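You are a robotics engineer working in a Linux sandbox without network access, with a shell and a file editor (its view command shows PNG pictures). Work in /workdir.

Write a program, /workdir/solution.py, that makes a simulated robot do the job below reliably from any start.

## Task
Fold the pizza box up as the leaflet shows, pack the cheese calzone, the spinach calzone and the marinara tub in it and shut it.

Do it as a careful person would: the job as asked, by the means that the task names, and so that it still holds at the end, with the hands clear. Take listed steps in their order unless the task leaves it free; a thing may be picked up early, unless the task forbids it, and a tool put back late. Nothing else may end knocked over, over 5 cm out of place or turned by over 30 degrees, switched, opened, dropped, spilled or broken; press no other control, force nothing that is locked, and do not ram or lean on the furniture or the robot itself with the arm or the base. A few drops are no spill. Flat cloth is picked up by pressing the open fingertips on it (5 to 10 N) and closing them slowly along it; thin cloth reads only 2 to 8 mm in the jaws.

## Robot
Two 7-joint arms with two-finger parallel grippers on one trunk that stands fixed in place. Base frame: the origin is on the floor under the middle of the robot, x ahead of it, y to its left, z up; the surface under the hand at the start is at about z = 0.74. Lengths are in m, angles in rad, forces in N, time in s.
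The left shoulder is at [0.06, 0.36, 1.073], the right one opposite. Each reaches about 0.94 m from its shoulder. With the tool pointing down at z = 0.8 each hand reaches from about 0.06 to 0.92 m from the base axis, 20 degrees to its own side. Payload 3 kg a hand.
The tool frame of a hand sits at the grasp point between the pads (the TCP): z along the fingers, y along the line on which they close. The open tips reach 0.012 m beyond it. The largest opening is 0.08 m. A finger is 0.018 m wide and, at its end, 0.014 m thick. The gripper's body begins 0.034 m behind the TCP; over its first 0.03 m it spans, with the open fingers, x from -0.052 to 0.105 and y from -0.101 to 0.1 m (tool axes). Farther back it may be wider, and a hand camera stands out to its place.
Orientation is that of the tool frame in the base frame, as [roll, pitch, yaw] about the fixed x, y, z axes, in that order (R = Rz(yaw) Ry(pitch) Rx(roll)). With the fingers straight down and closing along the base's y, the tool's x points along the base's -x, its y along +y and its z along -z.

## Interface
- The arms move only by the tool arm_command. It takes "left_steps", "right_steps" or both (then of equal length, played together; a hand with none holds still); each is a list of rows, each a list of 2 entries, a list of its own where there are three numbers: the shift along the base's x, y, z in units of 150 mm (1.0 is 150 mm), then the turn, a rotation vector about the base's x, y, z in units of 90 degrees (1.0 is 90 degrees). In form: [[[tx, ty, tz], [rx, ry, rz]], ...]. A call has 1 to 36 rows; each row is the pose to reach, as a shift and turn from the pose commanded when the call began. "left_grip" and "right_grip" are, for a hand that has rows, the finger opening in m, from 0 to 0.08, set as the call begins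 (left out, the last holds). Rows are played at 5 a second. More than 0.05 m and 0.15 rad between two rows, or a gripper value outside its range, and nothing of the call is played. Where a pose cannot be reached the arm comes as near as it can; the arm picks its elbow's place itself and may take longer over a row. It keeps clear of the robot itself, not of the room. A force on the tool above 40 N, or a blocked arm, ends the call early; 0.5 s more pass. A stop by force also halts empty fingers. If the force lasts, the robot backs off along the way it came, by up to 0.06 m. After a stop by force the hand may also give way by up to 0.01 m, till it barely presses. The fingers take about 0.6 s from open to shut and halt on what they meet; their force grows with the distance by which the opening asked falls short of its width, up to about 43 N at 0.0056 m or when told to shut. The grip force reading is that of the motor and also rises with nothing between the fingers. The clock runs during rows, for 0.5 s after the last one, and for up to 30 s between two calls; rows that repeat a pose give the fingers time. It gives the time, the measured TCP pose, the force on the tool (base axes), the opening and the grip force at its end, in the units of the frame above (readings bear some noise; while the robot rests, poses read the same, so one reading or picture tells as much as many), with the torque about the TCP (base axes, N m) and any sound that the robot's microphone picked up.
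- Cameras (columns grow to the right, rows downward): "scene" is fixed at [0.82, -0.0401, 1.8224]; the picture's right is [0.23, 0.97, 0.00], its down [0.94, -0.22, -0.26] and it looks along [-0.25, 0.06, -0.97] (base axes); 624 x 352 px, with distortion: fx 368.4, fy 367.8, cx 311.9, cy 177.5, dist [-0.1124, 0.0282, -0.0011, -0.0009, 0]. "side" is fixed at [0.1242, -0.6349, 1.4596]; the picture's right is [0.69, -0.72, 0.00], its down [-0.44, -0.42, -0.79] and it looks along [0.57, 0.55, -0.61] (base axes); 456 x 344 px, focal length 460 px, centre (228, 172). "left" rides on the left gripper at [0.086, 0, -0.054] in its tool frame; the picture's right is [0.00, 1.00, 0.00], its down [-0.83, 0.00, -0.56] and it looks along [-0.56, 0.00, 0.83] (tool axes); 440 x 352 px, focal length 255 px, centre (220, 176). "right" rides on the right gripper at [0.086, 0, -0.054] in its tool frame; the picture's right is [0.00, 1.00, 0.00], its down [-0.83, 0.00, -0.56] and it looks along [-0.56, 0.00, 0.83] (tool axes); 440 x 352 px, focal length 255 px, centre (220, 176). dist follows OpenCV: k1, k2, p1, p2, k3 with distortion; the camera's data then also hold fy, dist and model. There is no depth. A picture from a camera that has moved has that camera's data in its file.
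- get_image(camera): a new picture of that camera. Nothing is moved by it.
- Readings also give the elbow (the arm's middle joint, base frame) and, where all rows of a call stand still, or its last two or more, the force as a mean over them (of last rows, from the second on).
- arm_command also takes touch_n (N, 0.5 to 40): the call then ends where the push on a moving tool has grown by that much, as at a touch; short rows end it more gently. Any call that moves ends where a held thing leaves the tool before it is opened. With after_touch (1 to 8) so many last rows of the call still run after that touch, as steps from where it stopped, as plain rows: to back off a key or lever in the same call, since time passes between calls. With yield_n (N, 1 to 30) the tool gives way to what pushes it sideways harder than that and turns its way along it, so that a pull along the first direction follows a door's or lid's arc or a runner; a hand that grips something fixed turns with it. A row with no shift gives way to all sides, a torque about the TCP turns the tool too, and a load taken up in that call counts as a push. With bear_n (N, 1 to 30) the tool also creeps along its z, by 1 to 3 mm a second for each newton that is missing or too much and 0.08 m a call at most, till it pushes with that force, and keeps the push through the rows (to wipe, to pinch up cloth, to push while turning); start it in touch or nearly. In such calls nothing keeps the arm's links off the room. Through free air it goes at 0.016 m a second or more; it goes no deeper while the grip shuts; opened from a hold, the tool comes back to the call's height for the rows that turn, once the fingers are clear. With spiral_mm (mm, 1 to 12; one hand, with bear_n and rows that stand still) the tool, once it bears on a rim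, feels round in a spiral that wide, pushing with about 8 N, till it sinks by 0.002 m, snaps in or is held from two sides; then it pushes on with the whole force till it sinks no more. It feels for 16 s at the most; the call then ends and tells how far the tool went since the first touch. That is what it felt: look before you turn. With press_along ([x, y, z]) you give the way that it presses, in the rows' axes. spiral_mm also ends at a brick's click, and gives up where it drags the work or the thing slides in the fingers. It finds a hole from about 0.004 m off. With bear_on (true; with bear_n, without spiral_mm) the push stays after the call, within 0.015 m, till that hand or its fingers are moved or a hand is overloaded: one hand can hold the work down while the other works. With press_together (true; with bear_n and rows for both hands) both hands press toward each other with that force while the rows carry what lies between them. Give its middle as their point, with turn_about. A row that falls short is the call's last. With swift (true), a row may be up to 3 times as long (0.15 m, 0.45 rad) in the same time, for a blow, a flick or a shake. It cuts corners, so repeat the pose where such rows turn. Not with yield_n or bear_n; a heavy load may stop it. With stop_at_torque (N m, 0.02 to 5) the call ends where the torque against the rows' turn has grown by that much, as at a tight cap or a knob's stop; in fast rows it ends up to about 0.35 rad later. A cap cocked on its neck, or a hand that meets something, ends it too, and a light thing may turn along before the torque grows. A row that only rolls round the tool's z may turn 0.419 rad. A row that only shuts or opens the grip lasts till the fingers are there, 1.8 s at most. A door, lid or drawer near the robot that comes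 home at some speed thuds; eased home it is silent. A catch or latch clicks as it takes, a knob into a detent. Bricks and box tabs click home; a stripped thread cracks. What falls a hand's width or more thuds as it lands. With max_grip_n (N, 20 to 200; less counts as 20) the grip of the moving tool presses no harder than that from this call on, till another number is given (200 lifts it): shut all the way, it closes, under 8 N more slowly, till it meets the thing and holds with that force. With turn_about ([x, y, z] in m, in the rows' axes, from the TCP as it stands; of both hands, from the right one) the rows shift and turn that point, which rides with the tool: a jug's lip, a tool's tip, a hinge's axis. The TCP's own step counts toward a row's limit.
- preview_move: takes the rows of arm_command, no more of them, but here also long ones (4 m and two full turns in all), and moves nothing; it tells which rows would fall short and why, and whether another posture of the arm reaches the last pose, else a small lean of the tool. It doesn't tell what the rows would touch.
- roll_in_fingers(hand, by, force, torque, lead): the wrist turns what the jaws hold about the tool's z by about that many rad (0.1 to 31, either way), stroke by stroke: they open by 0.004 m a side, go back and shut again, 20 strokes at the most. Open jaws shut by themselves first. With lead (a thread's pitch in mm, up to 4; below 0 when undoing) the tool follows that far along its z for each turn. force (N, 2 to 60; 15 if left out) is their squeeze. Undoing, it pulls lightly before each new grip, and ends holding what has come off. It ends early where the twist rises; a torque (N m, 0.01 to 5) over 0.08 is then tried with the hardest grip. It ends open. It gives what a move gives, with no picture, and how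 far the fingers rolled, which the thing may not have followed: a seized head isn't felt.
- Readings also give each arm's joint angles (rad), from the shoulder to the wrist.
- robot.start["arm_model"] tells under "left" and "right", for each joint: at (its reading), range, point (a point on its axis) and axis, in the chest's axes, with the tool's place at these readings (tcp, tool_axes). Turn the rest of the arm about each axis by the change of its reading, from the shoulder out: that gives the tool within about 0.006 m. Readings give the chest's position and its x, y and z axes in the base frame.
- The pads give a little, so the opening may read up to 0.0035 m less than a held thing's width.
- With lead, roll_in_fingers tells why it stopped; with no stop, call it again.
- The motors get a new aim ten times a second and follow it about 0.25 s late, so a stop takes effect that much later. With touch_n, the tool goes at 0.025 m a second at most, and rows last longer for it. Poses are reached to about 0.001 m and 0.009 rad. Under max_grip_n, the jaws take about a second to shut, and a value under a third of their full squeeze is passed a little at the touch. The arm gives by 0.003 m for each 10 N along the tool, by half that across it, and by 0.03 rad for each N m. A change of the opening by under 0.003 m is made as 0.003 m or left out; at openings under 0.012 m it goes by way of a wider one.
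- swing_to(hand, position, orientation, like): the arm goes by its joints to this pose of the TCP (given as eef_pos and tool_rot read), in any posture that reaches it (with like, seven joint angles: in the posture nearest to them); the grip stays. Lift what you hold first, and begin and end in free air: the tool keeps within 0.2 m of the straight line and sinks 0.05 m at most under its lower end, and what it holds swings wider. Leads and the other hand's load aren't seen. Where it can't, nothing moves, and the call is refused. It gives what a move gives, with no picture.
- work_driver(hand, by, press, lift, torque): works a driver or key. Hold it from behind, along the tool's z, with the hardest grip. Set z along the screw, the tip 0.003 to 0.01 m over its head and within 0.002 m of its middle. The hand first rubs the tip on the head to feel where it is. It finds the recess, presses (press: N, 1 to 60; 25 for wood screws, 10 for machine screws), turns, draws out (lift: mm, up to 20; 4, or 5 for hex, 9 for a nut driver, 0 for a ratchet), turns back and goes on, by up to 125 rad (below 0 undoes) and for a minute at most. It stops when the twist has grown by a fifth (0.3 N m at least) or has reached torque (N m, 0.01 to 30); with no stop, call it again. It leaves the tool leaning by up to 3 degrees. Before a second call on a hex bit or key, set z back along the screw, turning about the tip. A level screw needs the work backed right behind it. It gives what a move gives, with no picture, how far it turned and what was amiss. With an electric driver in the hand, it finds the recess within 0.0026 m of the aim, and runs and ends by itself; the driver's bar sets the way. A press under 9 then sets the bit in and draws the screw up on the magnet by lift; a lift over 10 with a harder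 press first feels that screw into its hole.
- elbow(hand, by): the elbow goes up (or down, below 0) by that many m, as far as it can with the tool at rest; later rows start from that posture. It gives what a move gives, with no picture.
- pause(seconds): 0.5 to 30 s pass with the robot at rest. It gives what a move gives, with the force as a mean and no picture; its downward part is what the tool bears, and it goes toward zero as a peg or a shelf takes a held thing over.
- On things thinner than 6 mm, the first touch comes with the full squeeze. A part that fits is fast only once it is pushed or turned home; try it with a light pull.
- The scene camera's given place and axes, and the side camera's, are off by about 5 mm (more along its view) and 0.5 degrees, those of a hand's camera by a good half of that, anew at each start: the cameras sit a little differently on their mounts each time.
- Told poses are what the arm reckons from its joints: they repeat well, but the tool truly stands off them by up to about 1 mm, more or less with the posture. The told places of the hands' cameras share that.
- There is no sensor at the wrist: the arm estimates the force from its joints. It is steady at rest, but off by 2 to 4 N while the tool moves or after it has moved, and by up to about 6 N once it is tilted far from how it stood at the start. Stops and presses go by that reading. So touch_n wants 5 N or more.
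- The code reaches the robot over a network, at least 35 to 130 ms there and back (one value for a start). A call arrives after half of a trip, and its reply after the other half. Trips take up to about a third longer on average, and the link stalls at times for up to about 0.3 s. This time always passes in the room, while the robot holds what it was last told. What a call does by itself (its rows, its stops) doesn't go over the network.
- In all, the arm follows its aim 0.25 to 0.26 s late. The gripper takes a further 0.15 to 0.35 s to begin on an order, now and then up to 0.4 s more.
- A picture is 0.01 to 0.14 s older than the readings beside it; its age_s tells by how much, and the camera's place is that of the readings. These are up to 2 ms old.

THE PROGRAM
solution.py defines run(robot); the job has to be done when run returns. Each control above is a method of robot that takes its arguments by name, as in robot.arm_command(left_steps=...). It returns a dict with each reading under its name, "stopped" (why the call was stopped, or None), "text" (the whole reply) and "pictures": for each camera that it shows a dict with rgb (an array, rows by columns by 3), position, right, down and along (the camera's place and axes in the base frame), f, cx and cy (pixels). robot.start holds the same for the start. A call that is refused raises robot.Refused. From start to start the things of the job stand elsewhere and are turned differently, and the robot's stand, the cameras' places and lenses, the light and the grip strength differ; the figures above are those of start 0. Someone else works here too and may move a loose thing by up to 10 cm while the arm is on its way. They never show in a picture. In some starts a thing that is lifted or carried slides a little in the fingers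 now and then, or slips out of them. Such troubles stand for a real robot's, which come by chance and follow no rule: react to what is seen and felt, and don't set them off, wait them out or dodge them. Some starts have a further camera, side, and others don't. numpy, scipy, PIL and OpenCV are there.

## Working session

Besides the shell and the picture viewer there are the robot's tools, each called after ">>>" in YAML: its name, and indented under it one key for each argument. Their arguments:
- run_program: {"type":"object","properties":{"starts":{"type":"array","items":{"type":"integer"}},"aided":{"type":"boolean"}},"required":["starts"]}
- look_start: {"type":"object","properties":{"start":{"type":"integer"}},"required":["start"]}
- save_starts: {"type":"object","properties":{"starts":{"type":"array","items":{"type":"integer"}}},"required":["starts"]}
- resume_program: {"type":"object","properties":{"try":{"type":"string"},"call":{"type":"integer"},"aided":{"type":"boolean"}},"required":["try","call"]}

Start 0 reads:
t: 0.0
left_eef_pos: [0.4908, 0.3892, 0.9873]
left_tool_rot: [-3.142, 0.0, -3.14]
left_contact_force: [0.0, 0.0, 0.0]
left_ft_torque: [0.0, 0.0, 0.0]
left_opening: 0.0799
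left_finger_force: 0.0
left_joint angles: [-0.103, -0.227, 0.035, 2.559, 0.012, 0.81, -0.073]
left_elbow: [0.069, 0.358, 1.3991]
right_eef_pos: [0.6179, -0.1797, 1.0787]
right_tool_rot: [3.141, 0.0, 3.141]
right_contact_force: [0.0, 0.0, 0.0]
right_ft_torque: [0.0, 0.0, 0.0]
right_opening: 0.0799
right_finger_force: 0.0
right_joint angles: [0.222, 0.11, 0.094, 1.911, -0.01, 1.122, 0.319]
right_elbow: [0.1719, -0.3269, 1.3779]
chest position: [0.0001, 0.0, 1.073]
chest axes: [[1.0, 0.0004, 0.0], [-0.0004, 1.0, 0.0], [0.0, 0.0, 1.0]]
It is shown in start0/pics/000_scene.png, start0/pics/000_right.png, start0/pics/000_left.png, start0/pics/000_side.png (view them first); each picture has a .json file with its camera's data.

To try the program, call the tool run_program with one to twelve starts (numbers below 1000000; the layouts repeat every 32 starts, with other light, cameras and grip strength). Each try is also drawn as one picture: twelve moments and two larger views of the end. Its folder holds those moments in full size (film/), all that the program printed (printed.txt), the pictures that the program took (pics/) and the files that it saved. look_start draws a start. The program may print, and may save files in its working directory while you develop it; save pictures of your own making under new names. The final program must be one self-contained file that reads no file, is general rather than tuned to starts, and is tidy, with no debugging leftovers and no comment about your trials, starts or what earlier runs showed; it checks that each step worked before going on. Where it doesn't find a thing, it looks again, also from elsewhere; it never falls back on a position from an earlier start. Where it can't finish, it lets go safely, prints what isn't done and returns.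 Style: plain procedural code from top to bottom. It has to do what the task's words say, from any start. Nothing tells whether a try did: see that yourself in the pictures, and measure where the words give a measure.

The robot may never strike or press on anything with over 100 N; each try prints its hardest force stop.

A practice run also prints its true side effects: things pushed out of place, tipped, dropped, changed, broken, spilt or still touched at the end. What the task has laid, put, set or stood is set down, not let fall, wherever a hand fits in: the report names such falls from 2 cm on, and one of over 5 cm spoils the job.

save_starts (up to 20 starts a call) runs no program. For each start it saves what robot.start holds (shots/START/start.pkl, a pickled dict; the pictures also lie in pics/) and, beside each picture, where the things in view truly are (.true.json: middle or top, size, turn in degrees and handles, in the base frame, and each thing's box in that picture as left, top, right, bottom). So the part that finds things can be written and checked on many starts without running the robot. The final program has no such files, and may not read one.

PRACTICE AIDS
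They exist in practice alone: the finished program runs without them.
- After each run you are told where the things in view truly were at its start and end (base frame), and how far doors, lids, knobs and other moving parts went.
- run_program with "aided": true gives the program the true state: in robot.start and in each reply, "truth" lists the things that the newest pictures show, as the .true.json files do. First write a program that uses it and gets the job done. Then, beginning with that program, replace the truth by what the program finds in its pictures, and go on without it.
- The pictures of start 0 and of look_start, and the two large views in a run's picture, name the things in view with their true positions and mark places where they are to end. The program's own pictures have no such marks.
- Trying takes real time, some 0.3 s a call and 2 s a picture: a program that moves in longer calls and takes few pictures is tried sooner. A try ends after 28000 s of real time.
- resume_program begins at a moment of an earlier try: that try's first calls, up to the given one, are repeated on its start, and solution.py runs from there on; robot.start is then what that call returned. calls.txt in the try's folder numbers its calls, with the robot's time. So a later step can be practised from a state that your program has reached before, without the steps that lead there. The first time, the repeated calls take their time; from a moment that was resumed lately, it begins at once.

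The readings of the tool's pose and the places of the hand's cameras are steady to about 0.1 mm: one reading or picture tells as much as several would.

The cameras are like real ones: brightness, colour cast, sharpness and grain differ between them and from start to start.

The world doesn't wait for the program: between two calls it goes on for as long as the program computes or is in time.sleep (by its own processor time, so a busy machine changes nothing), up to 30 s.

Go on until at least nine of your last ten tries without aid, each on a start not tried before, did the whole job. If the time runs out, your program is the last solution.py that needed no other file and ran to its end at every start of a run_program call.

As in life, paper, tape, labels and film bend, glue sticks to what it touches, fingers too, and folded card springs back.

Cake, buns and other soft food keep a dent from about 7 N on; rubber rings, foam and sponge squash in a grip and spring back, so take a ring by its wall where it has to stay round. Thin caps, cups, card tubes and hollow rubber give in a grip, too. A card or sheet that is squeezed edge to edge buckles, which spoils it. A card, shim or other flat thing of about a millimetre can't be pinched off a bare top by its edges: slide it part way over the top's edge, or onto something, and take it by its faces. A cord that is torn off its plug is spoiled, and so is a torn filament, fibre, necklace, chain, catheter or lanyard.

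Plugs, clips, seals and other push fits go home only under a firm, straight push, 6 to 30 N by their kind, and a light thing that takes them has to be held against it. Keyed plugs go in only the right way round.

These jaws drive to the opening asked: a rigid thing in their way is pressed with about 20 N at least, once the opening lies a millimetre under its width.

```bash
cd /workdir && ls -laR . | head -50 && cat start0/pics/*.json
```

```text
.:
total 16
drwxr-xr-x  4 agent agent 4096 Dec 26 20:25 .
drwxr-xr-x 22 root  root  4096 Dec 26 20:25 ..
drwxr-xr-x  2 agent agent 4096 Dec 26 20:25 pics
drwxr-xr-x  3 agent agent 4096 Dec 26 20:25 start0

./pics:
total 8
drwxr-xr-x 2 agent agent 4096 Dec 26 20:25 .
drwxr-xr-x 4 agent agent 4096 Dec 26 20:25 ..

./start0:
total 12
drwxr-xr-x 3 agent agent 4096 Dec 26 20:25 .
drwxr-xr-x 4 agent agent 4096 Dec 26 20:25 ..
drwxr-xr-x 2 agent agent 4096 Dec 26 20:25 pics

./start0/pics:
total 1052
drwxr-xr-x 2 agent agent   4096 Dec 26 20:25 .
drwxr-xr-x 3 agent agent   4096 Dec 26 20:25 ..
-rw-r--r-- 1 agent agent    196 Jan  1  1970 000_left.json
-rw-r--r-- 1 agent agent 231342 Jan  1  1970 000_left.png
-rw-r--r-- 1 agent agent    196 Jan  1  1970 000_right.json
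-rw-r--r-- 1 agent agent 222502 Jan  1  1970 000_right.png
-rw-r--r-- 1 agent agent    276 Jan  1  1970 000_scene.json
-rw-r--r-- 1 agent agent 321671 Jan  1  1970 000_scene.png
-rw-r--r-- 1 agent agent    199 Jan  1  1970 000_side.json
-rw-r--r-- 1 agent agent 268272 Jan  1  1970 000_side.png
{"position": [0.4043, 0.3886, 1.0412], "right": [-0.0023, 1.0, -0.0017], "down": [0.8279, 0.003, 0.5609], "along": [0.5609, -0.0001, -0.8279], "f": 254.8, "cx": 220.0, "cy": 176.0, "age_s": 0.027}{"position": [0.5312, -0.1792, 1.1337], "right": [0.0002, 1.0, -0.001], "down": [0.8275, 0.0004, 0.5613], "along": [0.5613, -0.0009, -0.8275], "f": 254.8, "cx": 220.0, "cy": 176.0, "age_s": 0.021}{"position": [0.82, -0.0401, 1.8224], "right": [0.2252, 0.9743, 0.0], "down": [0.9408, -0.2175, -0.2602], "along": [-0.2535, 0.0586, -0.9656], "f": 368.4, "cx": 311.9, "cy": 177.5, "fy": 367.8, "dist": [-0.1124, 0.0282, -0.0011, -0.0009, 0], "model": "radial", "age_s": 0.105}{"position": [0.1242, -0.6349, 1.4596], "right": [0.6926, -0.7213, 0.0], "down": [-0.4379, -0.4205, -0.7946], "along": [0.5732, 0.5503, -0.6071], "f": 459.7, "cx": 228.0, "cy": 172.0, "age_s": 0.097}
```

View /workdir/start0/pics/000_scene.png

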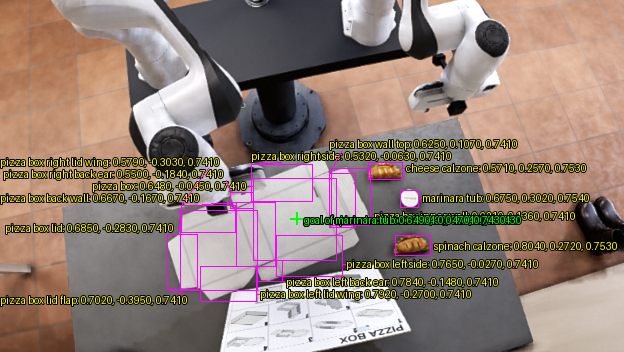

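View /workdir/start0/pics/000_right.png

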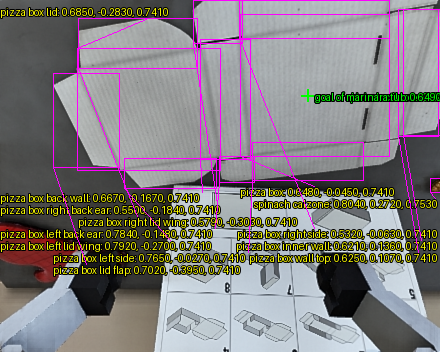

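View /workdir/start0/pics/000_left.png

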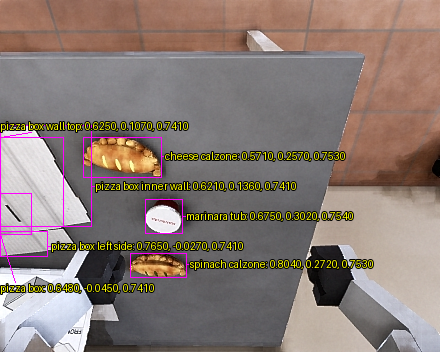

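View /workdir/start0/pics/000_side.png

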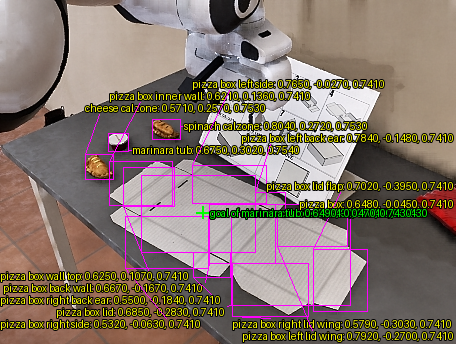

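>>> save_starts:
  starts: [0,1,2,3,4,5,6,7,8,9,10,11,12,13,14,15]

```text
shots/0: start.pkl, pics/000_scene.true.json, pics/000_right.true.json, pics/000_left.true.json, pics/000_side.true.json
shots/1: start.pkl, pics/000_scene.true.json, pics/000_right.true.json, pics/000_left.true.json, pics/000_side.true.json
shots/2: start.pkl, pics/000_scene.true.json, pics/000_right.true.json, pics/000_left.true.json, pics/000_side.true.json
shots/3: start.pkl, pics/000_scene.true.json, pics/000_right.true.json, pics/000_left.true.json, pics/000_side.true.json
shots/4: start.pkl, pics/000_scene.true.json, pics/000_right.true.json, pics/000_left.true.json, pics/000_side.true.json
shots/5: start.pkl, pics/000_scene.true.json, pics/000_right.true.json, pics/000_left.true.json, pics/000_side.true.json
shots/6: start.pkl, pics/000_scene.true.json, pics/000_right.true.json, pics/000_left.true.json, pics/000_side.true.json
shots/7: start.pkl, pics/000_scene.true.json, pics/000_right.true.json, pics/000_left.true.json, pics/000_side.true.json
shots/8: start.pkl, pics/000_scene.true.json, pics/000_right.true.json, pics/000_left.true.json, pics/000_side.true.json
shots/9: start.pkl, pics/000_scene.true.json, pics/000_right.true.json, pics/000_left.true.json, pics/000_side.true.json
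shots/10: start.pkl, pics/000_scene.true.json, pics/000_right.true.json, pics/000_left.true.json, pics/000_side.true.json
shots/11: start.pkl, pics/000_scene.true.json, pics/000_right.true.json, pics/000_left.true.json, pics/000_side.true.json
shots/12: start.pkl, pics/000_scene.true.json, pics/000_right.true.json, pics/000_left.true.json, pics/000_side.true.json
shots/13: start.pkl, pics/000_scene.true.json, pics/000_right.true.json, pics/000_left.true.json, pics/000_side.true.json
shots/14: start.pkl, pics/000_scene.true.json, pics/000_right.true.json, pics/000_left.true.json, pics/000_side.true.json
shots/15: start.pkl, pics/000_scene.true.json, pics/000_right.true.json, pics/000_left.true.json, pics/000_side.true.json
```

>>> save_starts:
  starts: [16,17,18,19,20,21,22,23,24,25,26,27,28,29,30,31]

```text
shots/16: start.pkl, pics/000_scene.true.json, pics/000_right.true.json, pics/000_left.true.json, pics/000_side.true.json
shots/17: start.pkl, pics/000_scene.true.json, pics/000_right.true.json, pics/000_left.true.json, pics/000_side.true.json
shots/18: start.pkl, pics/000_scene.true.json, pics/000_right.true.json, pics/000_left.true.json, pics/000_side.true.json
shots/19: start.pkl, pics/000_scene.true.json, pics/000_right.true.json, pics/000_left.true.json, pics/000_side.true.json
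shots/20: start.pkl, pics/000_scene.true.json, pics/000_right.true.json, pics/000_left.true.json, pics/000_side.true.json
shots/21: start.pkl, pics/000_scene.true.json, pics/000_right.true.json, pics/000_left.true.json, pics/000_side.true.json
shots/22: start.pkl, pics/000_scene.true.json, pics/000_right.true.json, pics/000_left.true.json, pics/000_side.true.json
shots/23: start.pkl, pics/000_scene.true.json, pics/000_right.true.json, pics/000_left.true.json, pics/000_side.true.json
shots/24: start.pkl, pics/000_scene.true.json, pics/000_right.true.json, pics/000_left.true.json, pics/000_side.true.json
shots/25: start.pkl, pics/000_scene.true.json, pics/000_right.true.json, pics/000_left.true.json, pics/000_side.true.json
shots/26: start.pkl, pics/000_scene.true.json, pics/000_right.true.json, pics/000_left.true.json, pics/000_side.true.json
shots/27: start.pkl, pics/000_scene.true.json, pics/000_right.true.json, pics/000_left.true.json, pics/000_side.true.json
shots/28: start.pkl, pics/000_scene.true.json, pics/000_right.true.json, pics/000_left.true.json, pics/000_side.true.json
shots/29: start.pkl, pics/000_scene.true.json, pics/000_right.true.json, pics/000_left.true.json, pics/000_side.true.json
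shots/30: start.pkl, pics/000_scene.true.json, pics/000_right.true.json, pics/000_left.true.json, pics/000_side.true.json
shots/31: start.pkl, pics/000_scene.true.json, pics/000_right.true.json, pics/000_left.true.json, pics/000_side.true.json
```

```bash
cd /workdir && ls shots/0 shots/0/pics && cat shots/0/pics/000_scene.true.json; echo; nproc; free -g; python3 -c "
import pickle
s=pickle.load(open('shots/0/start.pkl','rb'))
for k,v in s.items():
    if k=='pictures':
        for c,p in v.items(): print(c,{a:(b if a!='rgb' else b.shape) for a,b in p.items()})
    else: print(k,':',v)
"; python3 -V; pip list 2>/dev/null
```

```text
shots/0:
pics
start.pkl

shots/0/pics:
000_left.json
000_left.png
000_left.true.json
000_right.json
000_right.png
000_right.true.json
000_scene.json
000_scene.png
000_scene.true.json
000_side.json
000_side.png
000_side.true.json
{"time_s": 0.0, "things": [{"name": "pizza box", "centre": [0.648, -0.045, 0.741], "size": [0.183, 0.193, 0.003], "yaw": -171.0, "tilt": 0, "foot_top_z": [0.74, 0.743], "box": [253, 178, 336, 260]}, {"name": "cheese calzone", "centre": [0.571, 0.257, 0.753], "size": [0.104, 0.046, 0.026], "yaw": 79.0, "tilt": 0, "foot_top_z": [0.74, 0.766], "box": [368, 162, 402, 179]}, {"name": "pizza box inside", "top": [0.649, -0.047, 0.743], "size": [0.156, 0.156], "yaw": -171.0}, {"name": "spinach calzone", "centre": [0.804, 0.272, 0.753], "size": [0.104, 0.046, 0.026], "yaw": 83.0, "tilt": 0, "foot_top_z": [0.74, 0.766], "box": [395, 235, 430, 255]}, {"name": "marinara tub", "centre": [0.675, 0.302, 0.754], "size": [0.054, 0.054, 0.029], "yaw": -108.0, "tilt": 0, "foot_top_z": [0.74, 0.769], "box": [400, 190, 418, 207]}, {"name": "pizza box back wall", "centre": [0.667, -0.167, 0.741], "moves": "turns", "axis": [-0.99, -0.15,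 0.0], "pivot": [0.663, -0.14, 0.741], "now": -0.0, "shut_open": [90.0, 0.0], "box": [236, 202, 275, 266]}, {"name": "pizza box right back ear", "centre": [0.55, -0.184, 0.741], "handles": [[0.558, -0.206, 0.741]], "moves": "turns", "axis": [-0.99, -0.15, 0.0], "pivot": [0.545, -0.155, 0.741], "now": 0.0, "shut_open": [90.0, 0.0], "box": [230, 192, 253, 208]}, {"name": "pizza box lid", "centre": [0.685, -0.283, 0.741], "moves": "turns", "axis": [-0.99, -0.15, 0.0], "pivot": [0.671, -0.193, 0.741], "now": 0.0, "shut_open": [90.0, 0.0], "box": [180, 210, 257, 290]}, {"name": "pizza box right lid wing", "centre": [0.579, -0.303, 0.741], "handles": [[0.565, -0.318, 0.741]], "moves": "turns", "axis": [-0.15, 0.99, 0.0], "pivot": [0.599, -0.297, 0.741], "now": 0.0, "shut_open": [90.0, 0.0], "box": [181, 205, 235, 232]}, {"name": "pizza box right side", "centre": [0.532, -0.063, 0.741], "moves": "turns", "axis": [-0.15, 0.99, 0.0], "pivot": [0.558, -0.059, 0.741], "now": 0.0, "shut_open": [90.0, 0.0], "box": [251, 164, 312, 201]}, {"name": "pizza box inner wall", "centre": [0.621, 0.136, 0.741], "handles": [[0.618, 0.154, 0.741]], "moves": "turns", "axis": [0.99, 0.15, 0.0], "pivot": [0.625, 0.11, 0.741], "now": -0.0, "shut_open": [90.0, 0.0], "box": [331, 168, 370, 225]}, {"name": "pizza box left back ear", "centre": [0.784, -0.148, 0.741], "handles": [[0.777, -0.172, 0.741]], "moves": "turns", "axis": [-0.99, -0.15, 0.0], "pivot": [0.78, -0.119, 0.741], "now": 0.0, "shut_open": [90.0, 0.0], "box": [257, 260, 282, 281]}, {"name": "pizza box left lid wing", "centre": [0.792, -0.27, 0.741], "handles": [[0.81, -0.28, 0.741]], "moves": "turns", "axis": [0.15, -0.99, 0.0], "pivot": [0.771, -0.27, 0.741], "now": 0.0, "shut_open": [90.0, 0.0], "box": [200, 266, 256, 301]}, {"name": "pizza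 box wall top", "centre": [0.625, 0.107, 0.741], "moves": "turns", "axis": [0.99, 0.15, 0.0], "pivot": [0.626, 0.103, 0.741], "now": -0.0, "shut_open": [90.0, 0.0], "box": [329, 173, 355, 227]}, {"name": "pizza box left side", "centre": [0.765, -0.027, 0.741], "moves": "turns", "axis": [0.15, -0.99, 0.0], "pivot": [0.739, -0.031, 0.741], "now": 0.0, "shut_open": [90.0, 0.0], "box": [276, 235, 342, 276]}, {"name": "pizza box lid flap", "centre": [0.702, -0.395, 0.741], "handles": [[0.705, -0.41, 0.741]], "moves": "turns", "axis": [-0.99, -0.15, 0.0], "pivot": [0.699, -0.374, 0.741], "now": 0.0, "shut_open": [90.0, 0.0], "box": [167, 234, 197, 289]}]}
2
               total        used        free      shared  buff/cache   available
Mem:               3           0           3           0           0           3
Swap:              0           0           0
stopped : None
text : t: 0.0
left_eef_pos: [0.4908, 0.3892, 0.9873]
left_tool_rot: [-3.142, 0.0, -3.14]
left_contact_force: [0.0, 0.0, 0.0]
left_ft_torque: [0.0, 0.0, 0.0]
left_opening: 0.0799
left_finger_force: 0.0
left_joint angles: [-0.103, -0.227, 0.035, 2.559, 0.012, 0.81, -0.073]
left_elbow: [0.069, 0.358, 1.3991]
right_eef_pos: [0.6179, -0.1797, 1.0787]
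right_tool_rot: [3.141, 0.0, 3.141]
right_contact_force: [0.0, 0.0, 0.0]
right_ft_torque: [0.0, 0.0, 0.0]
right_opening: 0.0799
right_finger_force: 0.0
right_joint angles: [0.222, 0.11, 0.094, 1.911, -0.01, 1.122, 0.319]
right_elbow: [0.1719, -0.3269, 1.3779]
chest position: [0.0001, 0.0, 1.073]
chest axes: [[1.0, 0.0004, 0.0], [-0.0004, 1.0, 0.0], [0.0, 0.0, 1.0]]
t : 0.0
left_eef_pos : [0.4908, 0.3892, 0.9873]
left_tool_rot : [-3.142, 0.0, -3.14]
left_contact_force : [0.0, 0.0, 0.0]
left_ft_torque : [0.0, 0.0, 0.0]
left_opening : 0.0799
left_finger_force : 0.0
left_joint angles : [-0.103, -0.227, 0.035, 2.559, 0.012, 0.81, -0.073]
left_elbow : [0.069, 0.358, 1.3991]
right_eef_pos : [0.6179, -0.1797, 1.0787]
right_tool_rot : [3.141, 0.0, 3.141]
right_contact_force : [0.0, 0.0, 0.0]
right_ft_torque : [0.0, 0.0, 0.0]
right_opening : 0.0799
right_finger_force : 0.0
right_joint angles : [0.222, 0.11, 0.094, 1.911, -0.01, 1.122, 0.319]
right_elbow : [0.1719, -0.3269, 1.3779]
chest position : [0.0001, 0.0, 1.073]
chest axes : [[1.0, 0.0004, 0.0], [-0.0004, 1.0, 0.0], [0.0, 0.0, 1.0]]
scene {'position': array([ 0.82  , -0.0401,  1.8224]), 'right': array([0.2252, 0.9743, 0.    ]), 'down': array([ 0.9408, -0.2175, -0.2602]), 'along': array([-0.2535,  0.0586, -0.9656]), 'f': 368.4, 'cx': 311.9, 'cy': 177.5, 'fy': 367.8, 'dist': array([-0.1124,  0.0282, -0.0011, -0.0009,  0.    ]), 'model': 'radial', 'age_s': 0.105, 'rgb': (352, 624, 3)}
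right {'position': array([ 0.5312, -0.1792,  1.1337]), 'right': array([ 2.e-04,  1.e+00, -1.e-03]), 'down': array([8.275e-01, 4.000e-04, 5.613e-01]), 'along': array([ 0.5613, -0.0009, -0.8275]), 'f': 254.8, 'cx': 220.0, 'cy': 176.0, 'age_s': 0.021, 'rgb': (352, 440, 3)}
left {'position': array([0.4043, 0.3886, 1.0412]), 'right': array([-0.0023,  1.    , -0.0017]), 'down': array([0.8279, 0.003 , 0.5609]), 'along': array([ 5.609e-01, -1.000e-04, -8.279e-01]), 'f': 254.8, 'cx': 220.0, 'cy': 176.0, 'age_s': 0.027, 'rgb': (352, 440, 3)}
side {'position': array([ 0.1242, -0.6349,  1.4596]), 'right': array([ 0.6926, -0.7213,  0.    ]), 'down': array([-0.4379, -0.4205, -0.7946]), 'along': array([ 0.5732,  0.5503, -0.6071]), 'f': 459.7, 'cx': 228.0, 'cy': 172.0, 'age_s': 0.097, 'rgb': (344, 456, 3)}
arm_model : {'left': {'at': [-0.1028, -0.22742, 0.03578, 2.55935, 0.01204, 0.81018, -0.074], 'range': [[-2.86234, 2.86234], [-1.72788, 1.72788], [-2.86234, 2.86234], [0.10472, 3.03687], [-2.86234, 2.86234], [-0.57596, 3.12414], [-3.64774, 2.07694]], 'point': [[0.06, 0.36, 0.0], [0.06, 0.36, 0.0], [-0.0109, 0.3527, 0.3079], [0.0693, 0.358, 0.3265], [0.4033, 0.3824, 0.1213], [0.4033, 0.3824, 0.1213], [0.491, 0.389, 0.0142]], 'axis': [[0.0, 0.0, -1.0], [-0.1026, 0.9947, 0.0], [0.2243, 0.0231, -0.9743], [-0.0679, 0.9977, 0.0081], [-0.7219, -0.0547, 0.6899], [-0.0761, 0.9971, -0.0006], [0.0006, 0.0007, 1.0]], 'slides': [False, False, False, False, False, False, False], 'tcp': [0.491, 0.3889, -0.0858], 'tool_axes': [[-1.0, -0.0022, 0.0006], [-0.0022, 1.0, -0.0006], [-0.0006, -0.0007, -1.0]]}, 'right': {'at': [0.22148, 0.10978, 0.09372, 1.91079, -0.011, 1.12155, 0.31992], 'range': [[-2.86234, 2.86234], [-1.72788, 1.72788], [-2.86234, 2.86234], [0.10472, 3.03687], [-2.86234, 2.86234], [-0.57596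, 3.12414], [-3.64774, 2.07694]], 'point': [[0.06, -0.36, 0.0], [0.06, -0.36, 0.0], [0.0938, -0.3524, 0.3141], [0.1718, -0.3269, 0.3051], [0.5344, -0.2078, 0.2126], [0.5344, -0.2078, 0.2126], [0.6179, -0.1802, 0.1056]], 'axis': [[0.0, 0.0, 1.0], [-0.2197, 0.9756, 0.0], [0.107, 0.0241, 0.994], [-0.3095, 0.9508, 0.0103], [0.8551, 0.2831, -0.4344], [-0.3141, 0.9494, 0.0003], [-0.0002, 0.0003, -1.0]], 'slides': [False, False, False, False, False, False, False], 'tcp': [0.6179, -0.1801, 0.0056], 'tool_axes': [[-1.0, 0.0003, 0.0002], [0.0003, 1.0, 0.0003], [-0.0002, 0.0003, -1.0]]}}
Python 3.13.15
```

```bash
cd /workdir && cat > mont.py <<'E'
import sys, cv2, numpy as np
def mont(files, out, cols=2, scale=1.0, labels=True):
    ims=[cv2.imread(f) if isinstance(f,str) else f for f in files]
    ims=[cv2.resize(i,None,fx=scale,fy=scale,interpolation=cv2.INTER_CUBIC) if scale!=1 else i for i in ims]
    h=max(i.shape[0] for i in ims); w=max(i.shape[1] for i in ims)
    rows=(len(ims)+cols-1)//cols
    M=np.zeros((rows*h,cols*w,3),np.uint8)
    for k,i in enumerate(ims):
        r,c=divmod(k,cols)
        M[r*h:r*h+i.shape[0],c*w:c*w+i.shape[1]]=i
        if labels and isinstance(files[k],str):
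            cv2.putText(M,'/'.join(files[k].split('/')[-3:]).replace('/pics',''),(c*w+3,r*h+12),0,0.4,(0,255,255),1)
    cv2.imwrite(out,M)
if __name__=='__main__':
    mont(sys.argv[4:],sys.argv[1],int(sys.argv[2]),float(sys.argv[3]))
E
python3 mont.py pics/a.png 2 2 shots/0/pics/000_{scene,side,right,left}.png; python3 -c "import cv2,numpy,scipy;print(cv2.__version__,numpy.__version__,scipy.__version__)"; python3 -c "import mujoco" ; python3 -c "import matplotlib"; which gcc g++
```

```text
4.12.0 2.3.5 1.16.1Traceback (most recent call last):
  File "<string>", line 1, in <module>
    import matplotlib
ModuleNotFoundError: No module named 'matplotlib'
which: no gcc in (/usr/local/sbin:/usr/local/bin:/usr/sbin:/usr/bin:/sbin:/bin)
which: no g++ in (/usr/local/sbin:/usr/local/bin:/usr/sbin:/usr/bin:/sbin:/bin)
```

View /workdir/pics/a.png

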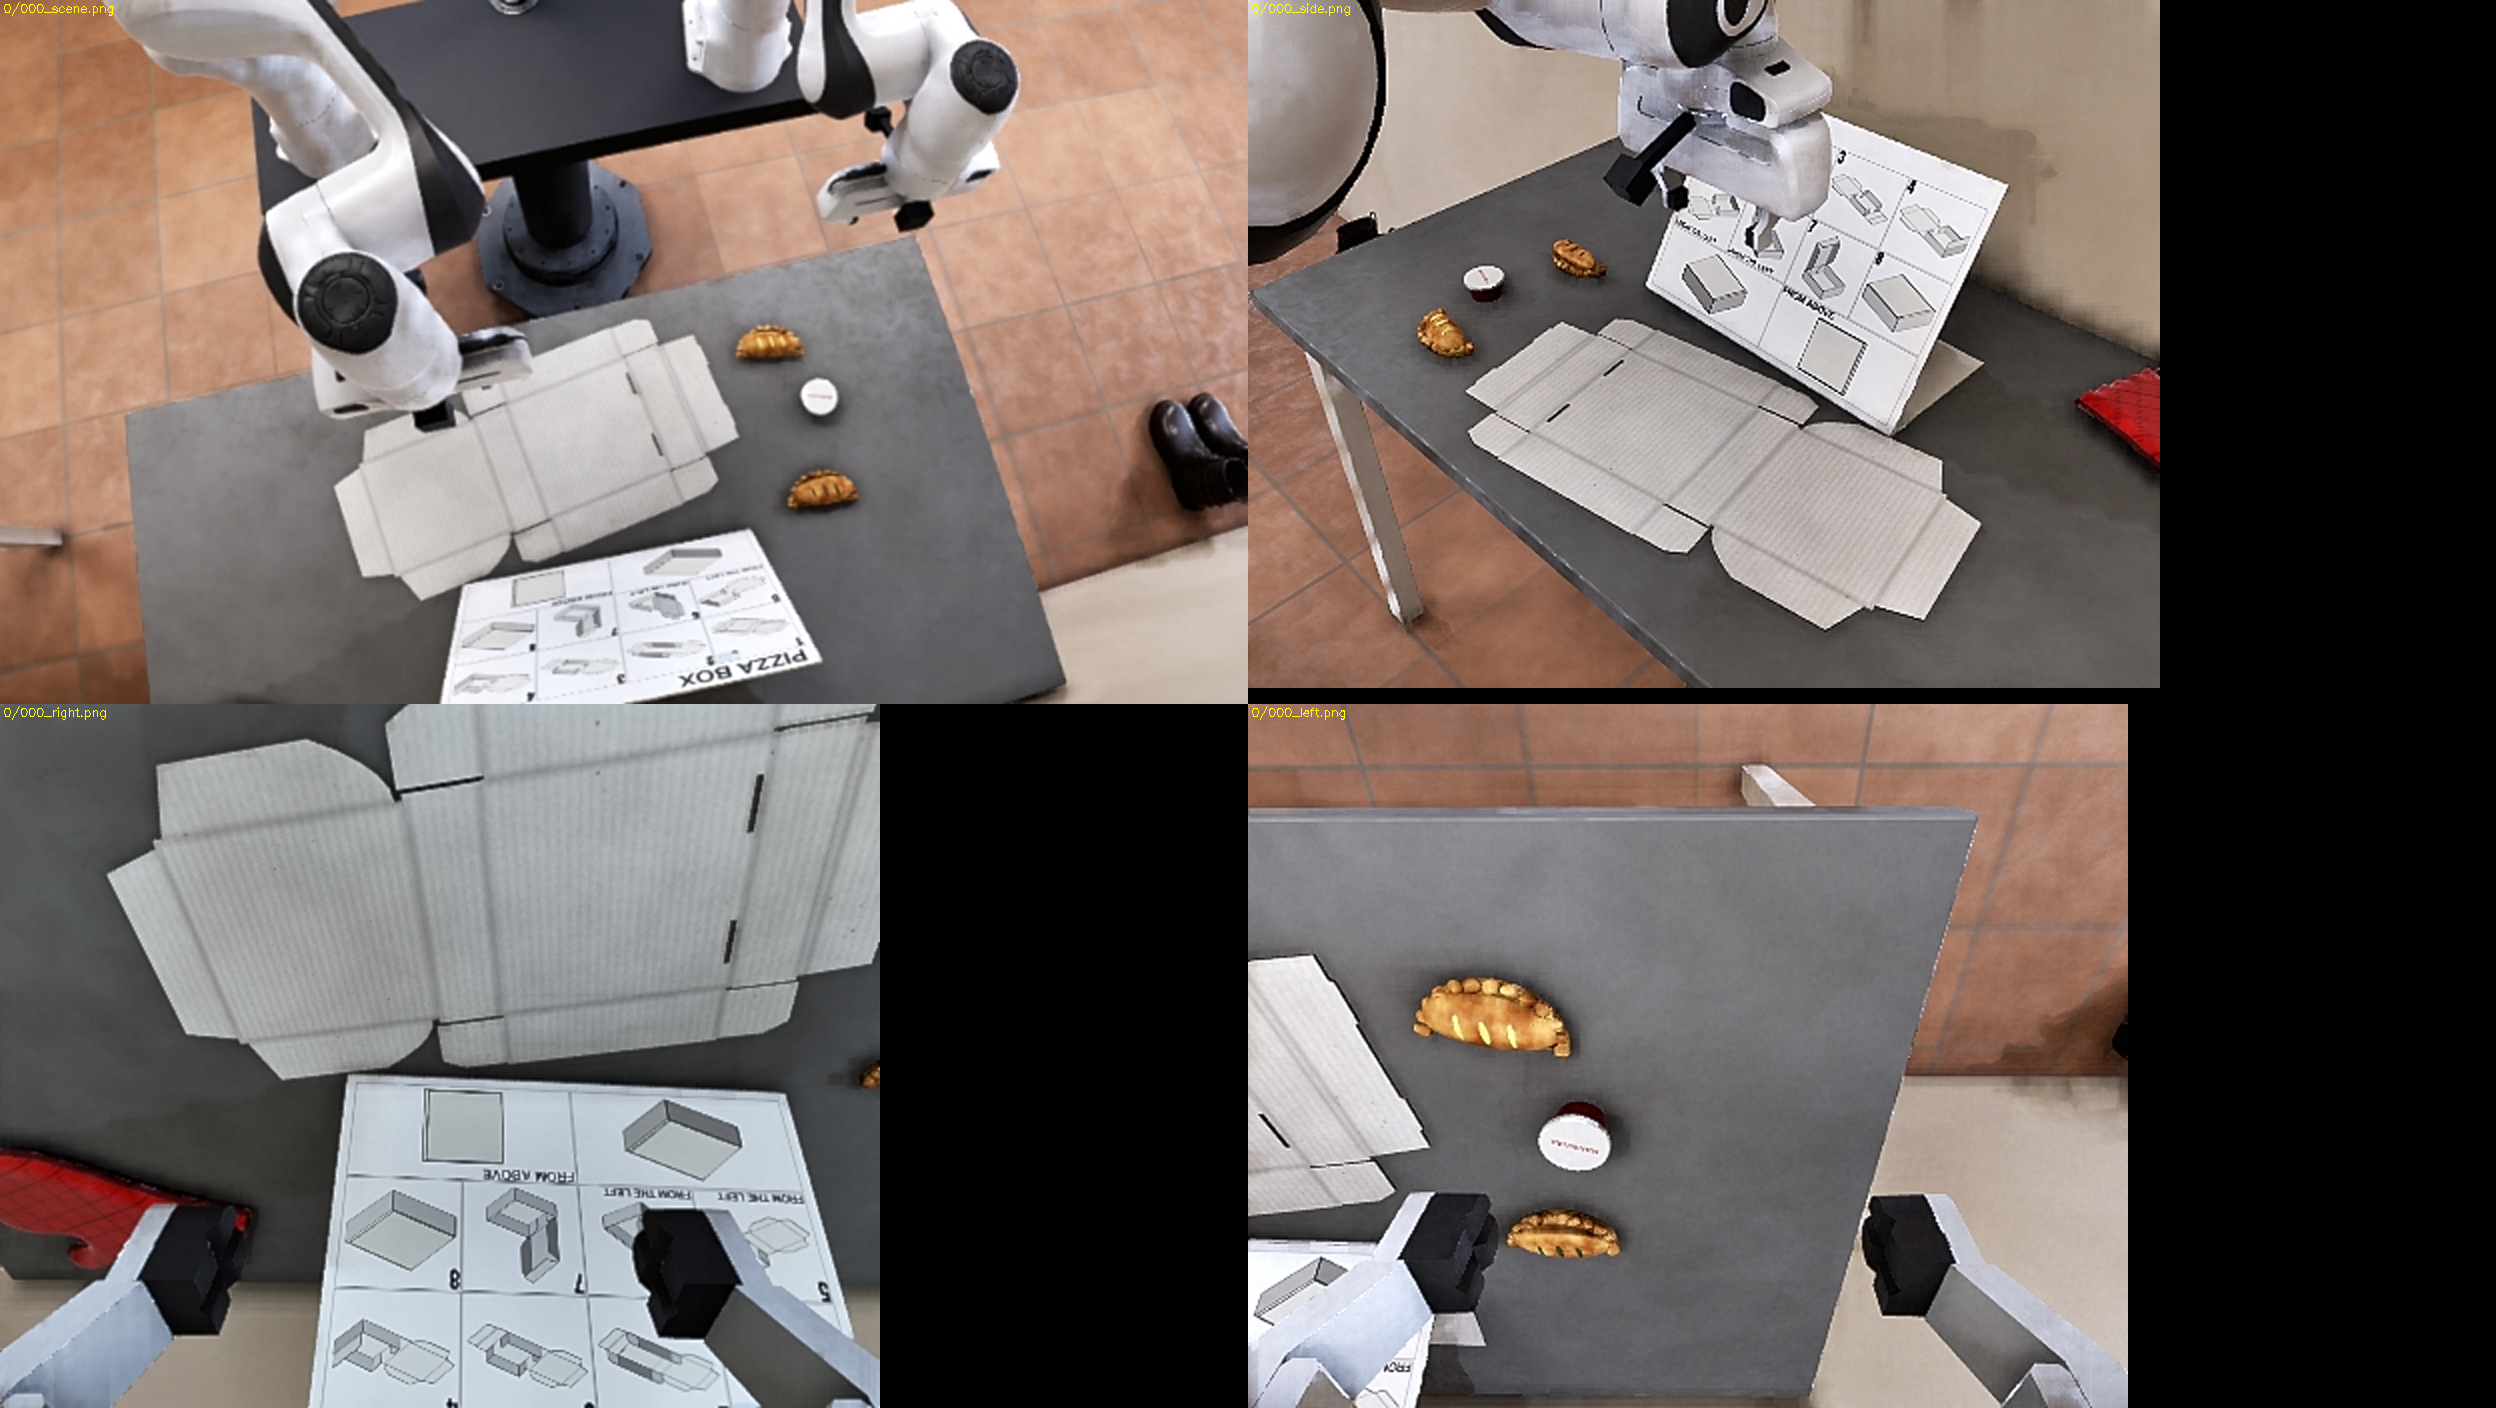

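View /workdir/pics/a.png

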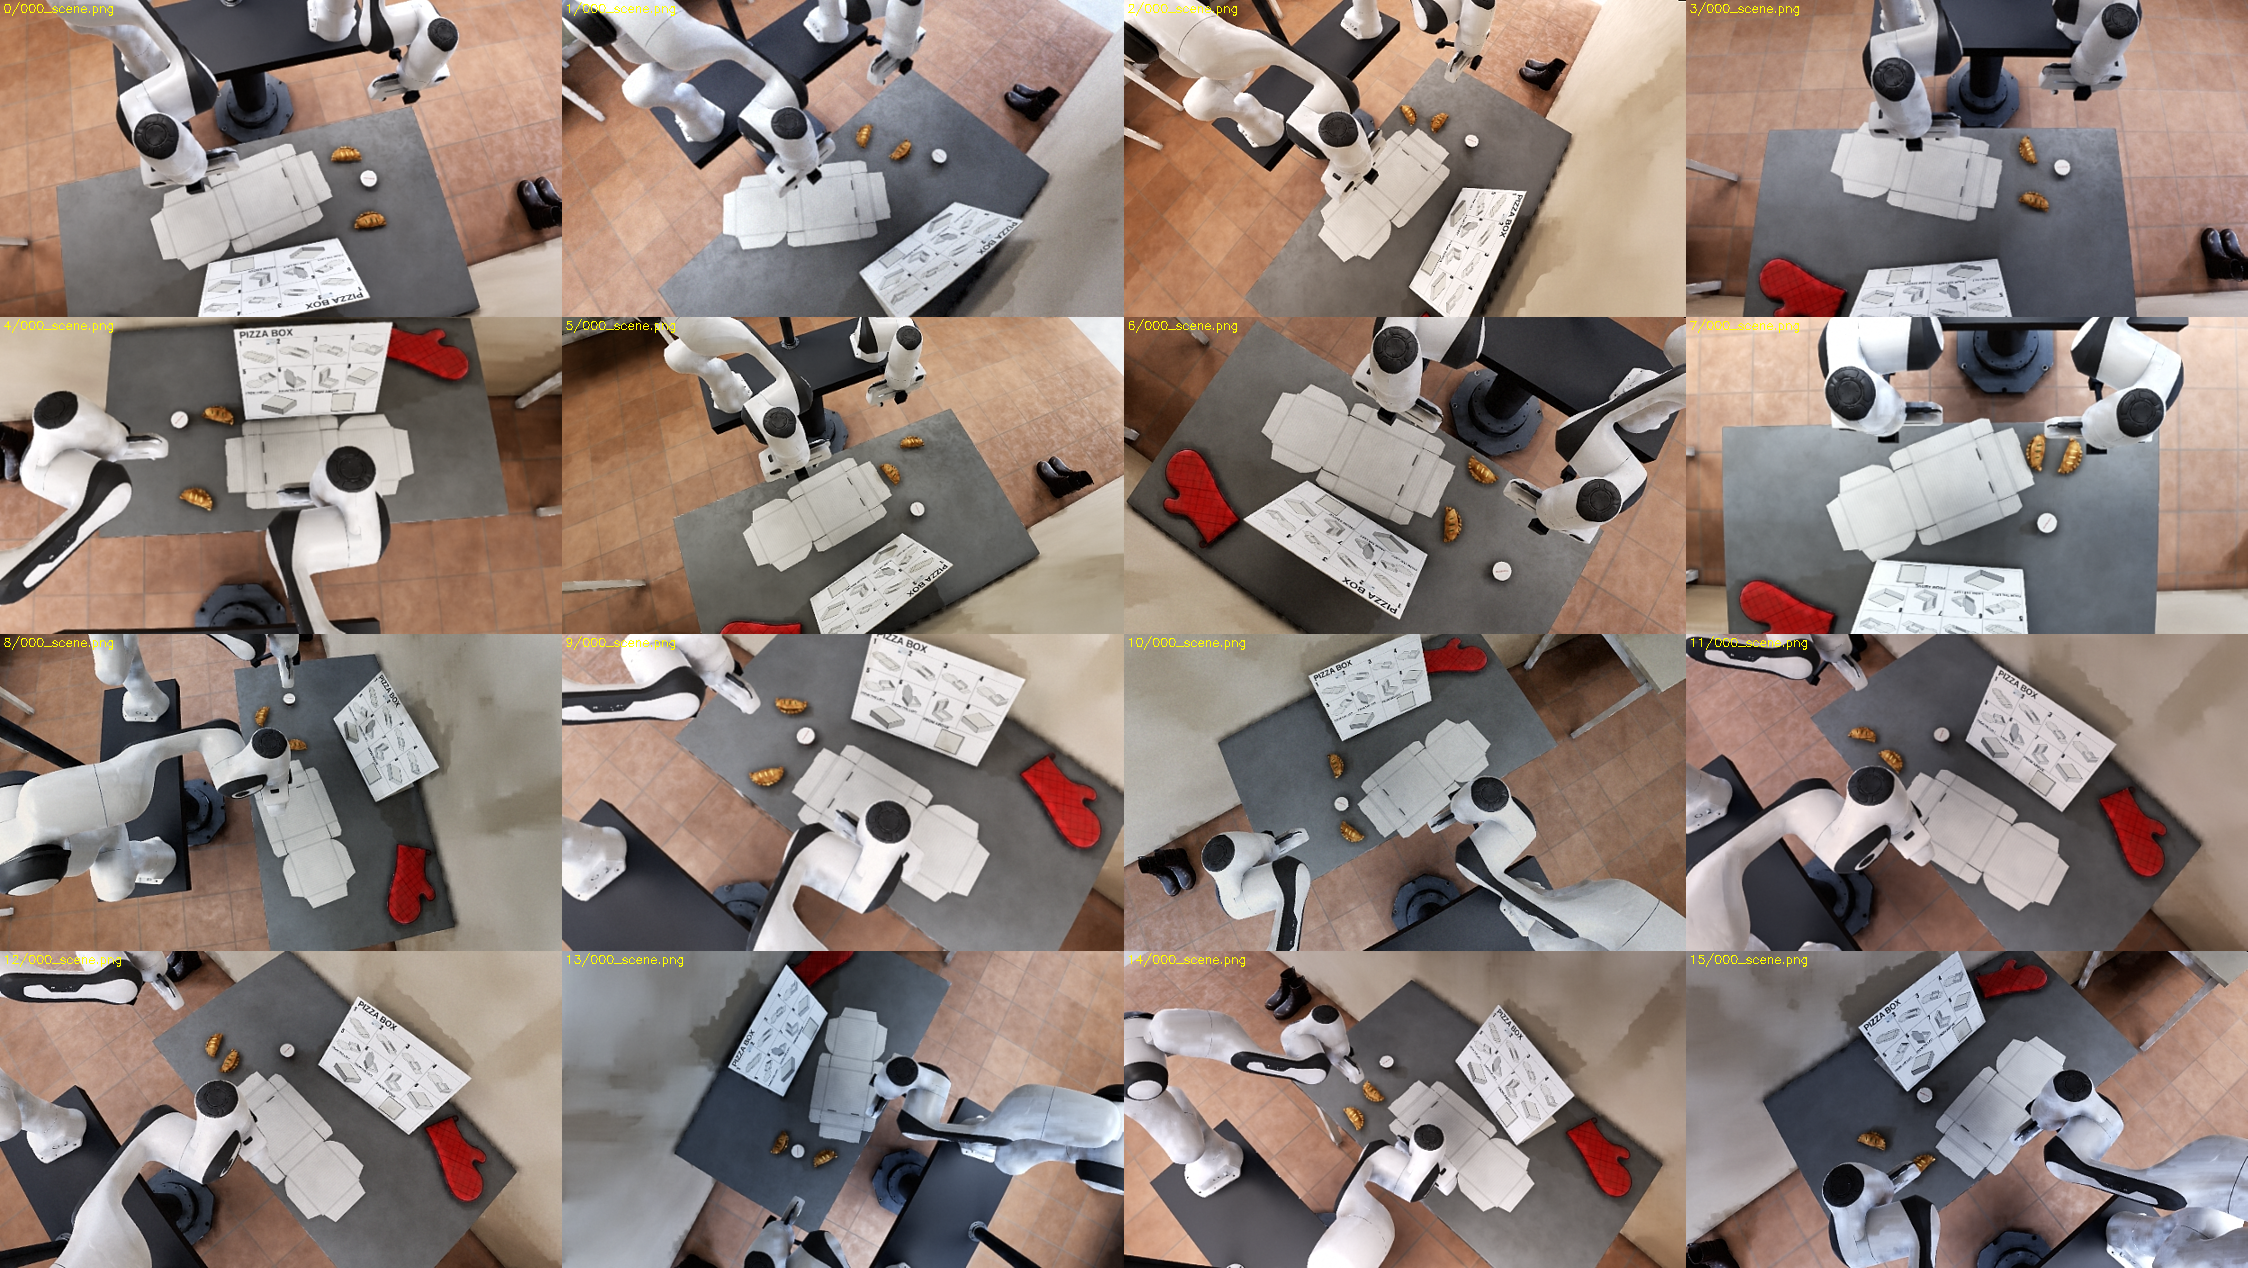

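```bash
cd /workdir && cat > lib0.py <<'E'
import numpy as np, cv2, json, pickle
from scipy.spatial.transform import Rotation as Rot
np.set_printoptions(precision=4, suppress=True, linewidth=160)
S={}
def init(robot):
    S['robot']=robot; S['last']=robot.start; S['cmd']={}
    for h in ('left','right'):
        S['cmd'][h]=pose(h)
def pose(h):
    r=S['last']
    return np.array(r[h+'_eef_pos'],float), Rot.from_euler('xyz',r[h+'_tool_rot']).as_matrix()
DOWN=np.diag([-1.,1,-1])
def rot(ax,deg): 
    ax=np.array(ax,float); return Rot.from_rotvec(ax/np.linalg.norm(ax)*np.radians(deg)).as_matrix()
def move(h,p,R=None,step=0.04,astep=0.14,**kw):
    p0,R0=S['cmd'][h]
    p=np.array(p,float); R=R0 if R is None else R
    rv=Rot.from_matrix(R@R0.T).as_rotvec()
    n=int(max(1,np.ceil(np.linalg.norm(p-p0)/step),np.ceil(np.linalg.norm(rv)/astep)))
    rows=[[((p-p0)*k/n/0.15).tolist(),(rv*k/n/(np.pi/2)).tolist()] for k in range(1,n+1)]
    r=S['robot'].arm_command(**{h+'_steps':rows},**kw)
    S['last']=r; S['cmd'][h]=(p,R) if not r['stopped'] else pose(h)
    return r
E
cat lib0.py > solution.py; cat >> solution.py <<'E'
def run(robot):
    init(robot)
    for t in robot.start['truth']: print(t)
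    c=np.array([0.885,-0.18,0.875]); n=np.array([-np.sin(1.05),0,np.cos(1.05)]); up=np.array([np.cos(1.05),0,np.sin(1.05)])
    R=rot([0,1,0],-26)@DOWN
    for d,a,b in [(0.30,0,0),(0.17,0.1,0.05),(0.17,-0.1,0.05),(0.17,-0.1,-0.03),(0.17,0.1,-0.03),(0.17,0.0,-0.03),(0.17,0.0,0.05)]:
        cam=c+n*d+np.array([0,a,0])+up*(b+0.02)
        p=cam-R@np.array([0.086,0,-0.054])
        r=move('right',p,R)
        print(r['text'], list(r['pictures']))
        r=robot.get_image(camera='right')
        print(r['text'], list(r['pictures']), list(r))
E
```

```text
(no output)
```

>>> run_program:
  starts: [6]
  aided: true

```text
start 6: the program ran to its end; ended at 13 s after 14 calls; force stops 0; side effects: none; picture: runs/003_start6/film.png
truly, at the start (base frame, m): pizza box middle [0.636, -0.235, 0.741], turned -173.0 degrees; cheese calzone middle [0.504, 0.034, 0.753], turned -98.0 degrees; pizza box inside top [0.636, -0.237, 0.743], turned -173.0 degrees; spinach calzone middle [0.68, 0.045, 0.753], turned 29.0 degrees; marinara tub middle [0.72, 0.232, 0.754], turned 127.0 degrees; pizza box right side middle [0.519, -0.25, 0.741], turned to 0.0 degrees (shut 90.0, open 0.0); pizza box right front ear middle [0.504, -0.128, 0.741], turned to -0.0 degrees (shut 90.0, open 0.0); pizza box front wall middle [0.621, -0.113, 0.741], turned to -0.0 degrees (shut 90.0, open 0.0); pizza box wall top middle [0.617, -0.083, 0.741], turned to -0.0 degrees (shut 90.0, open 0.0); pizza box right back ear middle [0.534, -0.371, 0.741], turned to 0.0 degrees (shut 90.0, open 0.0); pizza box inner wall middle [0.614, -0.054, 0.741], turned to -0.0 degrees (shut 90.0, open 0.0); pizza box back wall middle [0.651, -0.358, 0.741], turned to -0.0 degrees (shut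 90.0, open 0.0); pizza box left side middle [0.753, -0.221, 0.741], turned to 0.0 degrees (shut 90.0, open 0.0); pizza box left front ear middle [0.738, -0.099, 0.741], turned to -0.0 degrees (shut 90.0, open 0.0); pizza box left back ear middle [0.768, -0.342, 0.741], turned to 0.0 degrees (shut 90.0, open 0.0); box leaflet middle [0.893, -0.18, 0.873], turned -89.0 degrees
truly, at the end (base frame, m): pizza box middle [0.636, -0.235, 0.741], turned -173.0 degrees; cheese calzone middle [0.504, 0.034, 0.753], turned -98.0 degrees; pizza box inside top [0.636, -0.237, 0.743], turned -173.0 degrees; spinach calzone middle [0.68, 0.045, 0.753], turned 29.0 degrees; marinara tub middle [0.72, 0.232, 0.754], turned 127.0 degrees; box leaflet middle [0.893, -0.18, 0.873], turned -89.0 degrees; pizza box left side middle [0.753, -0.221, 0.741], turned to 0.0 degrees (shut 90.0, open 0.0); pizza box left front ear middle [0.738, -0.099, 0.741], turned to -0.0 degrees (shut 90.0, open 0.0); pizza box left back ear middle [0.768, -0.342, 0.741], turned to 0.0 degrees (shut 90.0, open 0.0); pizza box inner wall middle [0.614, -0.054, 0.741], turned to -0.0 degrees (shut 90.0, open 0.0); pizza box wall top middle [0.617, -0.083, 0.741], turned to -0.0 degrees (shut 90.0, open 0.0); pizza box front wall middle [0.621, -0.113, 0.741], turned to -0.0 degrees (shut 90.0, open 0.0); pizza box back wall middle [0.651, -0.358, 0.741], turned to -0.0 degrees (shut 90.0, open 0.0); pizza box left lid wing middle [0.773, -0.465, 0.741], turned to 0.0 degrees (shut 90.0, open 0.0); pizza box right front ear middle [0.504, -0.128, 0.741], turned to -0.0 degrees (shut 90.0, open 0.0); pizza box lid middle [0.666, -0.475, 0.741], turned to 0.0 degrees (shut 90.0, open 0.0)
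truly, parts that move: pizza box right side turns from 90 (shut) to 0 (open) degrees: 0 at the start, 0 to 0 on the way, 0 at the end; pizza box right front ear turns from 90 (shut) to 0 (open) degrees: -0 at the start, -0 to -0 on the way, -0 at the end; pizza box front wall turns from 90 (shut) to 0 (open) degrees: -0 at the start, -0 to -0 on the way, -0 at the end; pizza box wall top turns from 90 (shut) to 0 (open) degrees: -0 at the start, -0 to -0 on the way, -0 at the end; pizza box right back ear turns from 90 (shut) to 0 (open) degrees: 0 at the start, 0 to 0 on the way, 0 at the end; pizza box inner wall turns from 90 (shut) to 0 (open) degrees: -0 at the start, -0 to -0 on the way, -0 at the end; pizza box back wall turns from 90 (shut) to 0 (open) degrees: -0 at the start, -0 to -0 on the way, -0 at the end; pizza box left side turns from 90 (shut) to 0 (open) degrees: 0 at the start, 0 to 0 on the way, 0 at the end
ct_force: [-0.2, -0.1, 0.2]
left_ft_torque: [0.07, -0.07, 0.05]
left_opening: 0.0801
left_finger_force: 0.1
left_joint angles: [0.216, 0.077, 0.136, 2.161, -0.012, 0.906, 0.36]
left_elbow: [0.1609, 0.326, 1.3819]
right_eef_pos: [0.8337, -0.0814, 0.9401]
right_tool_rot: [-3.14, 0.452, -3.14]
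right_contact_force: [-1.6, -1.0, -0.3]
right_ft_torque: [-0.12, -0.17, 0.15]
right_opening: 0.0801
right_finger_force: 0.1
right_joint angles: [0.372, 0.829, -0.016, 1.299, -0.258, 0.606, 0.545]
right_elbow: [0.3289, -0.2559, 1.226]
right joints allow a turn about the tool's z of: [1.92, -4.538]
chest position: [-0.0, -0.0003, 1.0731]
chest axes: [[1.0, 0.0, 0.0], [0.0, 1.0, 0.0002], [0.0, -0.0002, 1.0]] []
taken ['right'] ['stopped', 'text', 'taken', 'truth', 'pictures']
t: 11.2
left_eef_pos: [0.5738, 0.1716, 1.0026]
left_tool_rot: [3.141, 0.0, -3.142]
left_contact_force: [-0.1, 0.7, 1.1]
left_ft_torque: [-0.1, 0.06, 0.02]
left_opening: 0.0801
left_finger_force: 0.2
left_joint angles: [0.216, 0.077, 0.136, 2.161, -0.012, 0.906, 0.36]
left_elbow: [0.1609, 0.326, 1.3819]
right_eef_pos: [0.8335, -0.1807, 0.9404]
right_tool_rot: [3.14, 0.454, -3.138]
right_contact_force: [-0.4, -1.2, -0.4]
right_ft_torque: [-0.02, 0.03, 0.23]
right_opening: 0.0801
right_finger_force: 0.1
right_joint angles: [0.223, 0.721, 0.012, 1.494, -0.225, 0.494, 0.401]
right_elbow: [0.324, -0.2991, 1.2559]
right joints allow a turn about the tool's z of: [2.269, -4.363]
chest position: [-0.0, -0.0003, 1.0731]
chest axes: [[1.0, -0.0002, 0.0], [0.0002, 1.0, 0.0001], [0.0, -0.0001, 1.0]] []
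taken ['right'] ['stopped', 'text', 'taken', 'truth', 'pictures']
t: 12.5
left_eef_pos: [0.5739, 0.1721, 1.0024]
left_tool_rot: [3.141, 0.0, -3.14]
left_contact_force: [0.4, 0.7, 1.3]
left_ft_torque: [-0.16, 0.07, 0.0]
left_opening: 0.0801
left_finger_force: 0.0
left_joint angles: [0.216, 0.077, 0.136, 2.161, -0.012, 0.904, 0.36]
left_elbow: [0.1609, 0.326, 1.3819]
right_eef_pos: [0.8735, -0.1803, 1.0092]
right_tool_rot: [-3.141, 0.448, -3.138]
right_contact_force: [-0.5, 0.6, -2.0]
right_ft_torque: [-0.36, -0.19, 0.05]
right_opening: 0.0801
right_finger_force: 0.1
right_joint angles: [0.204, 0.782, 0.038, 1.204, -0.185, 0.723, 0.333]
right_elbow: [0.3348, -0.3001, 1.2389]
right joints allow a turn about the tool's z of: [2.094, -4.189]
chest position: [0.0002, -0.0001, 1.0731]
chest axes: [[1.0, 0.0, -0.0002], [0.0, 1.0, 0.0], [0.0002, 0.0, 1.0]] []
taken ['right'] ['stopped', 'text', 'taken', 'truth', 'pictures']
```

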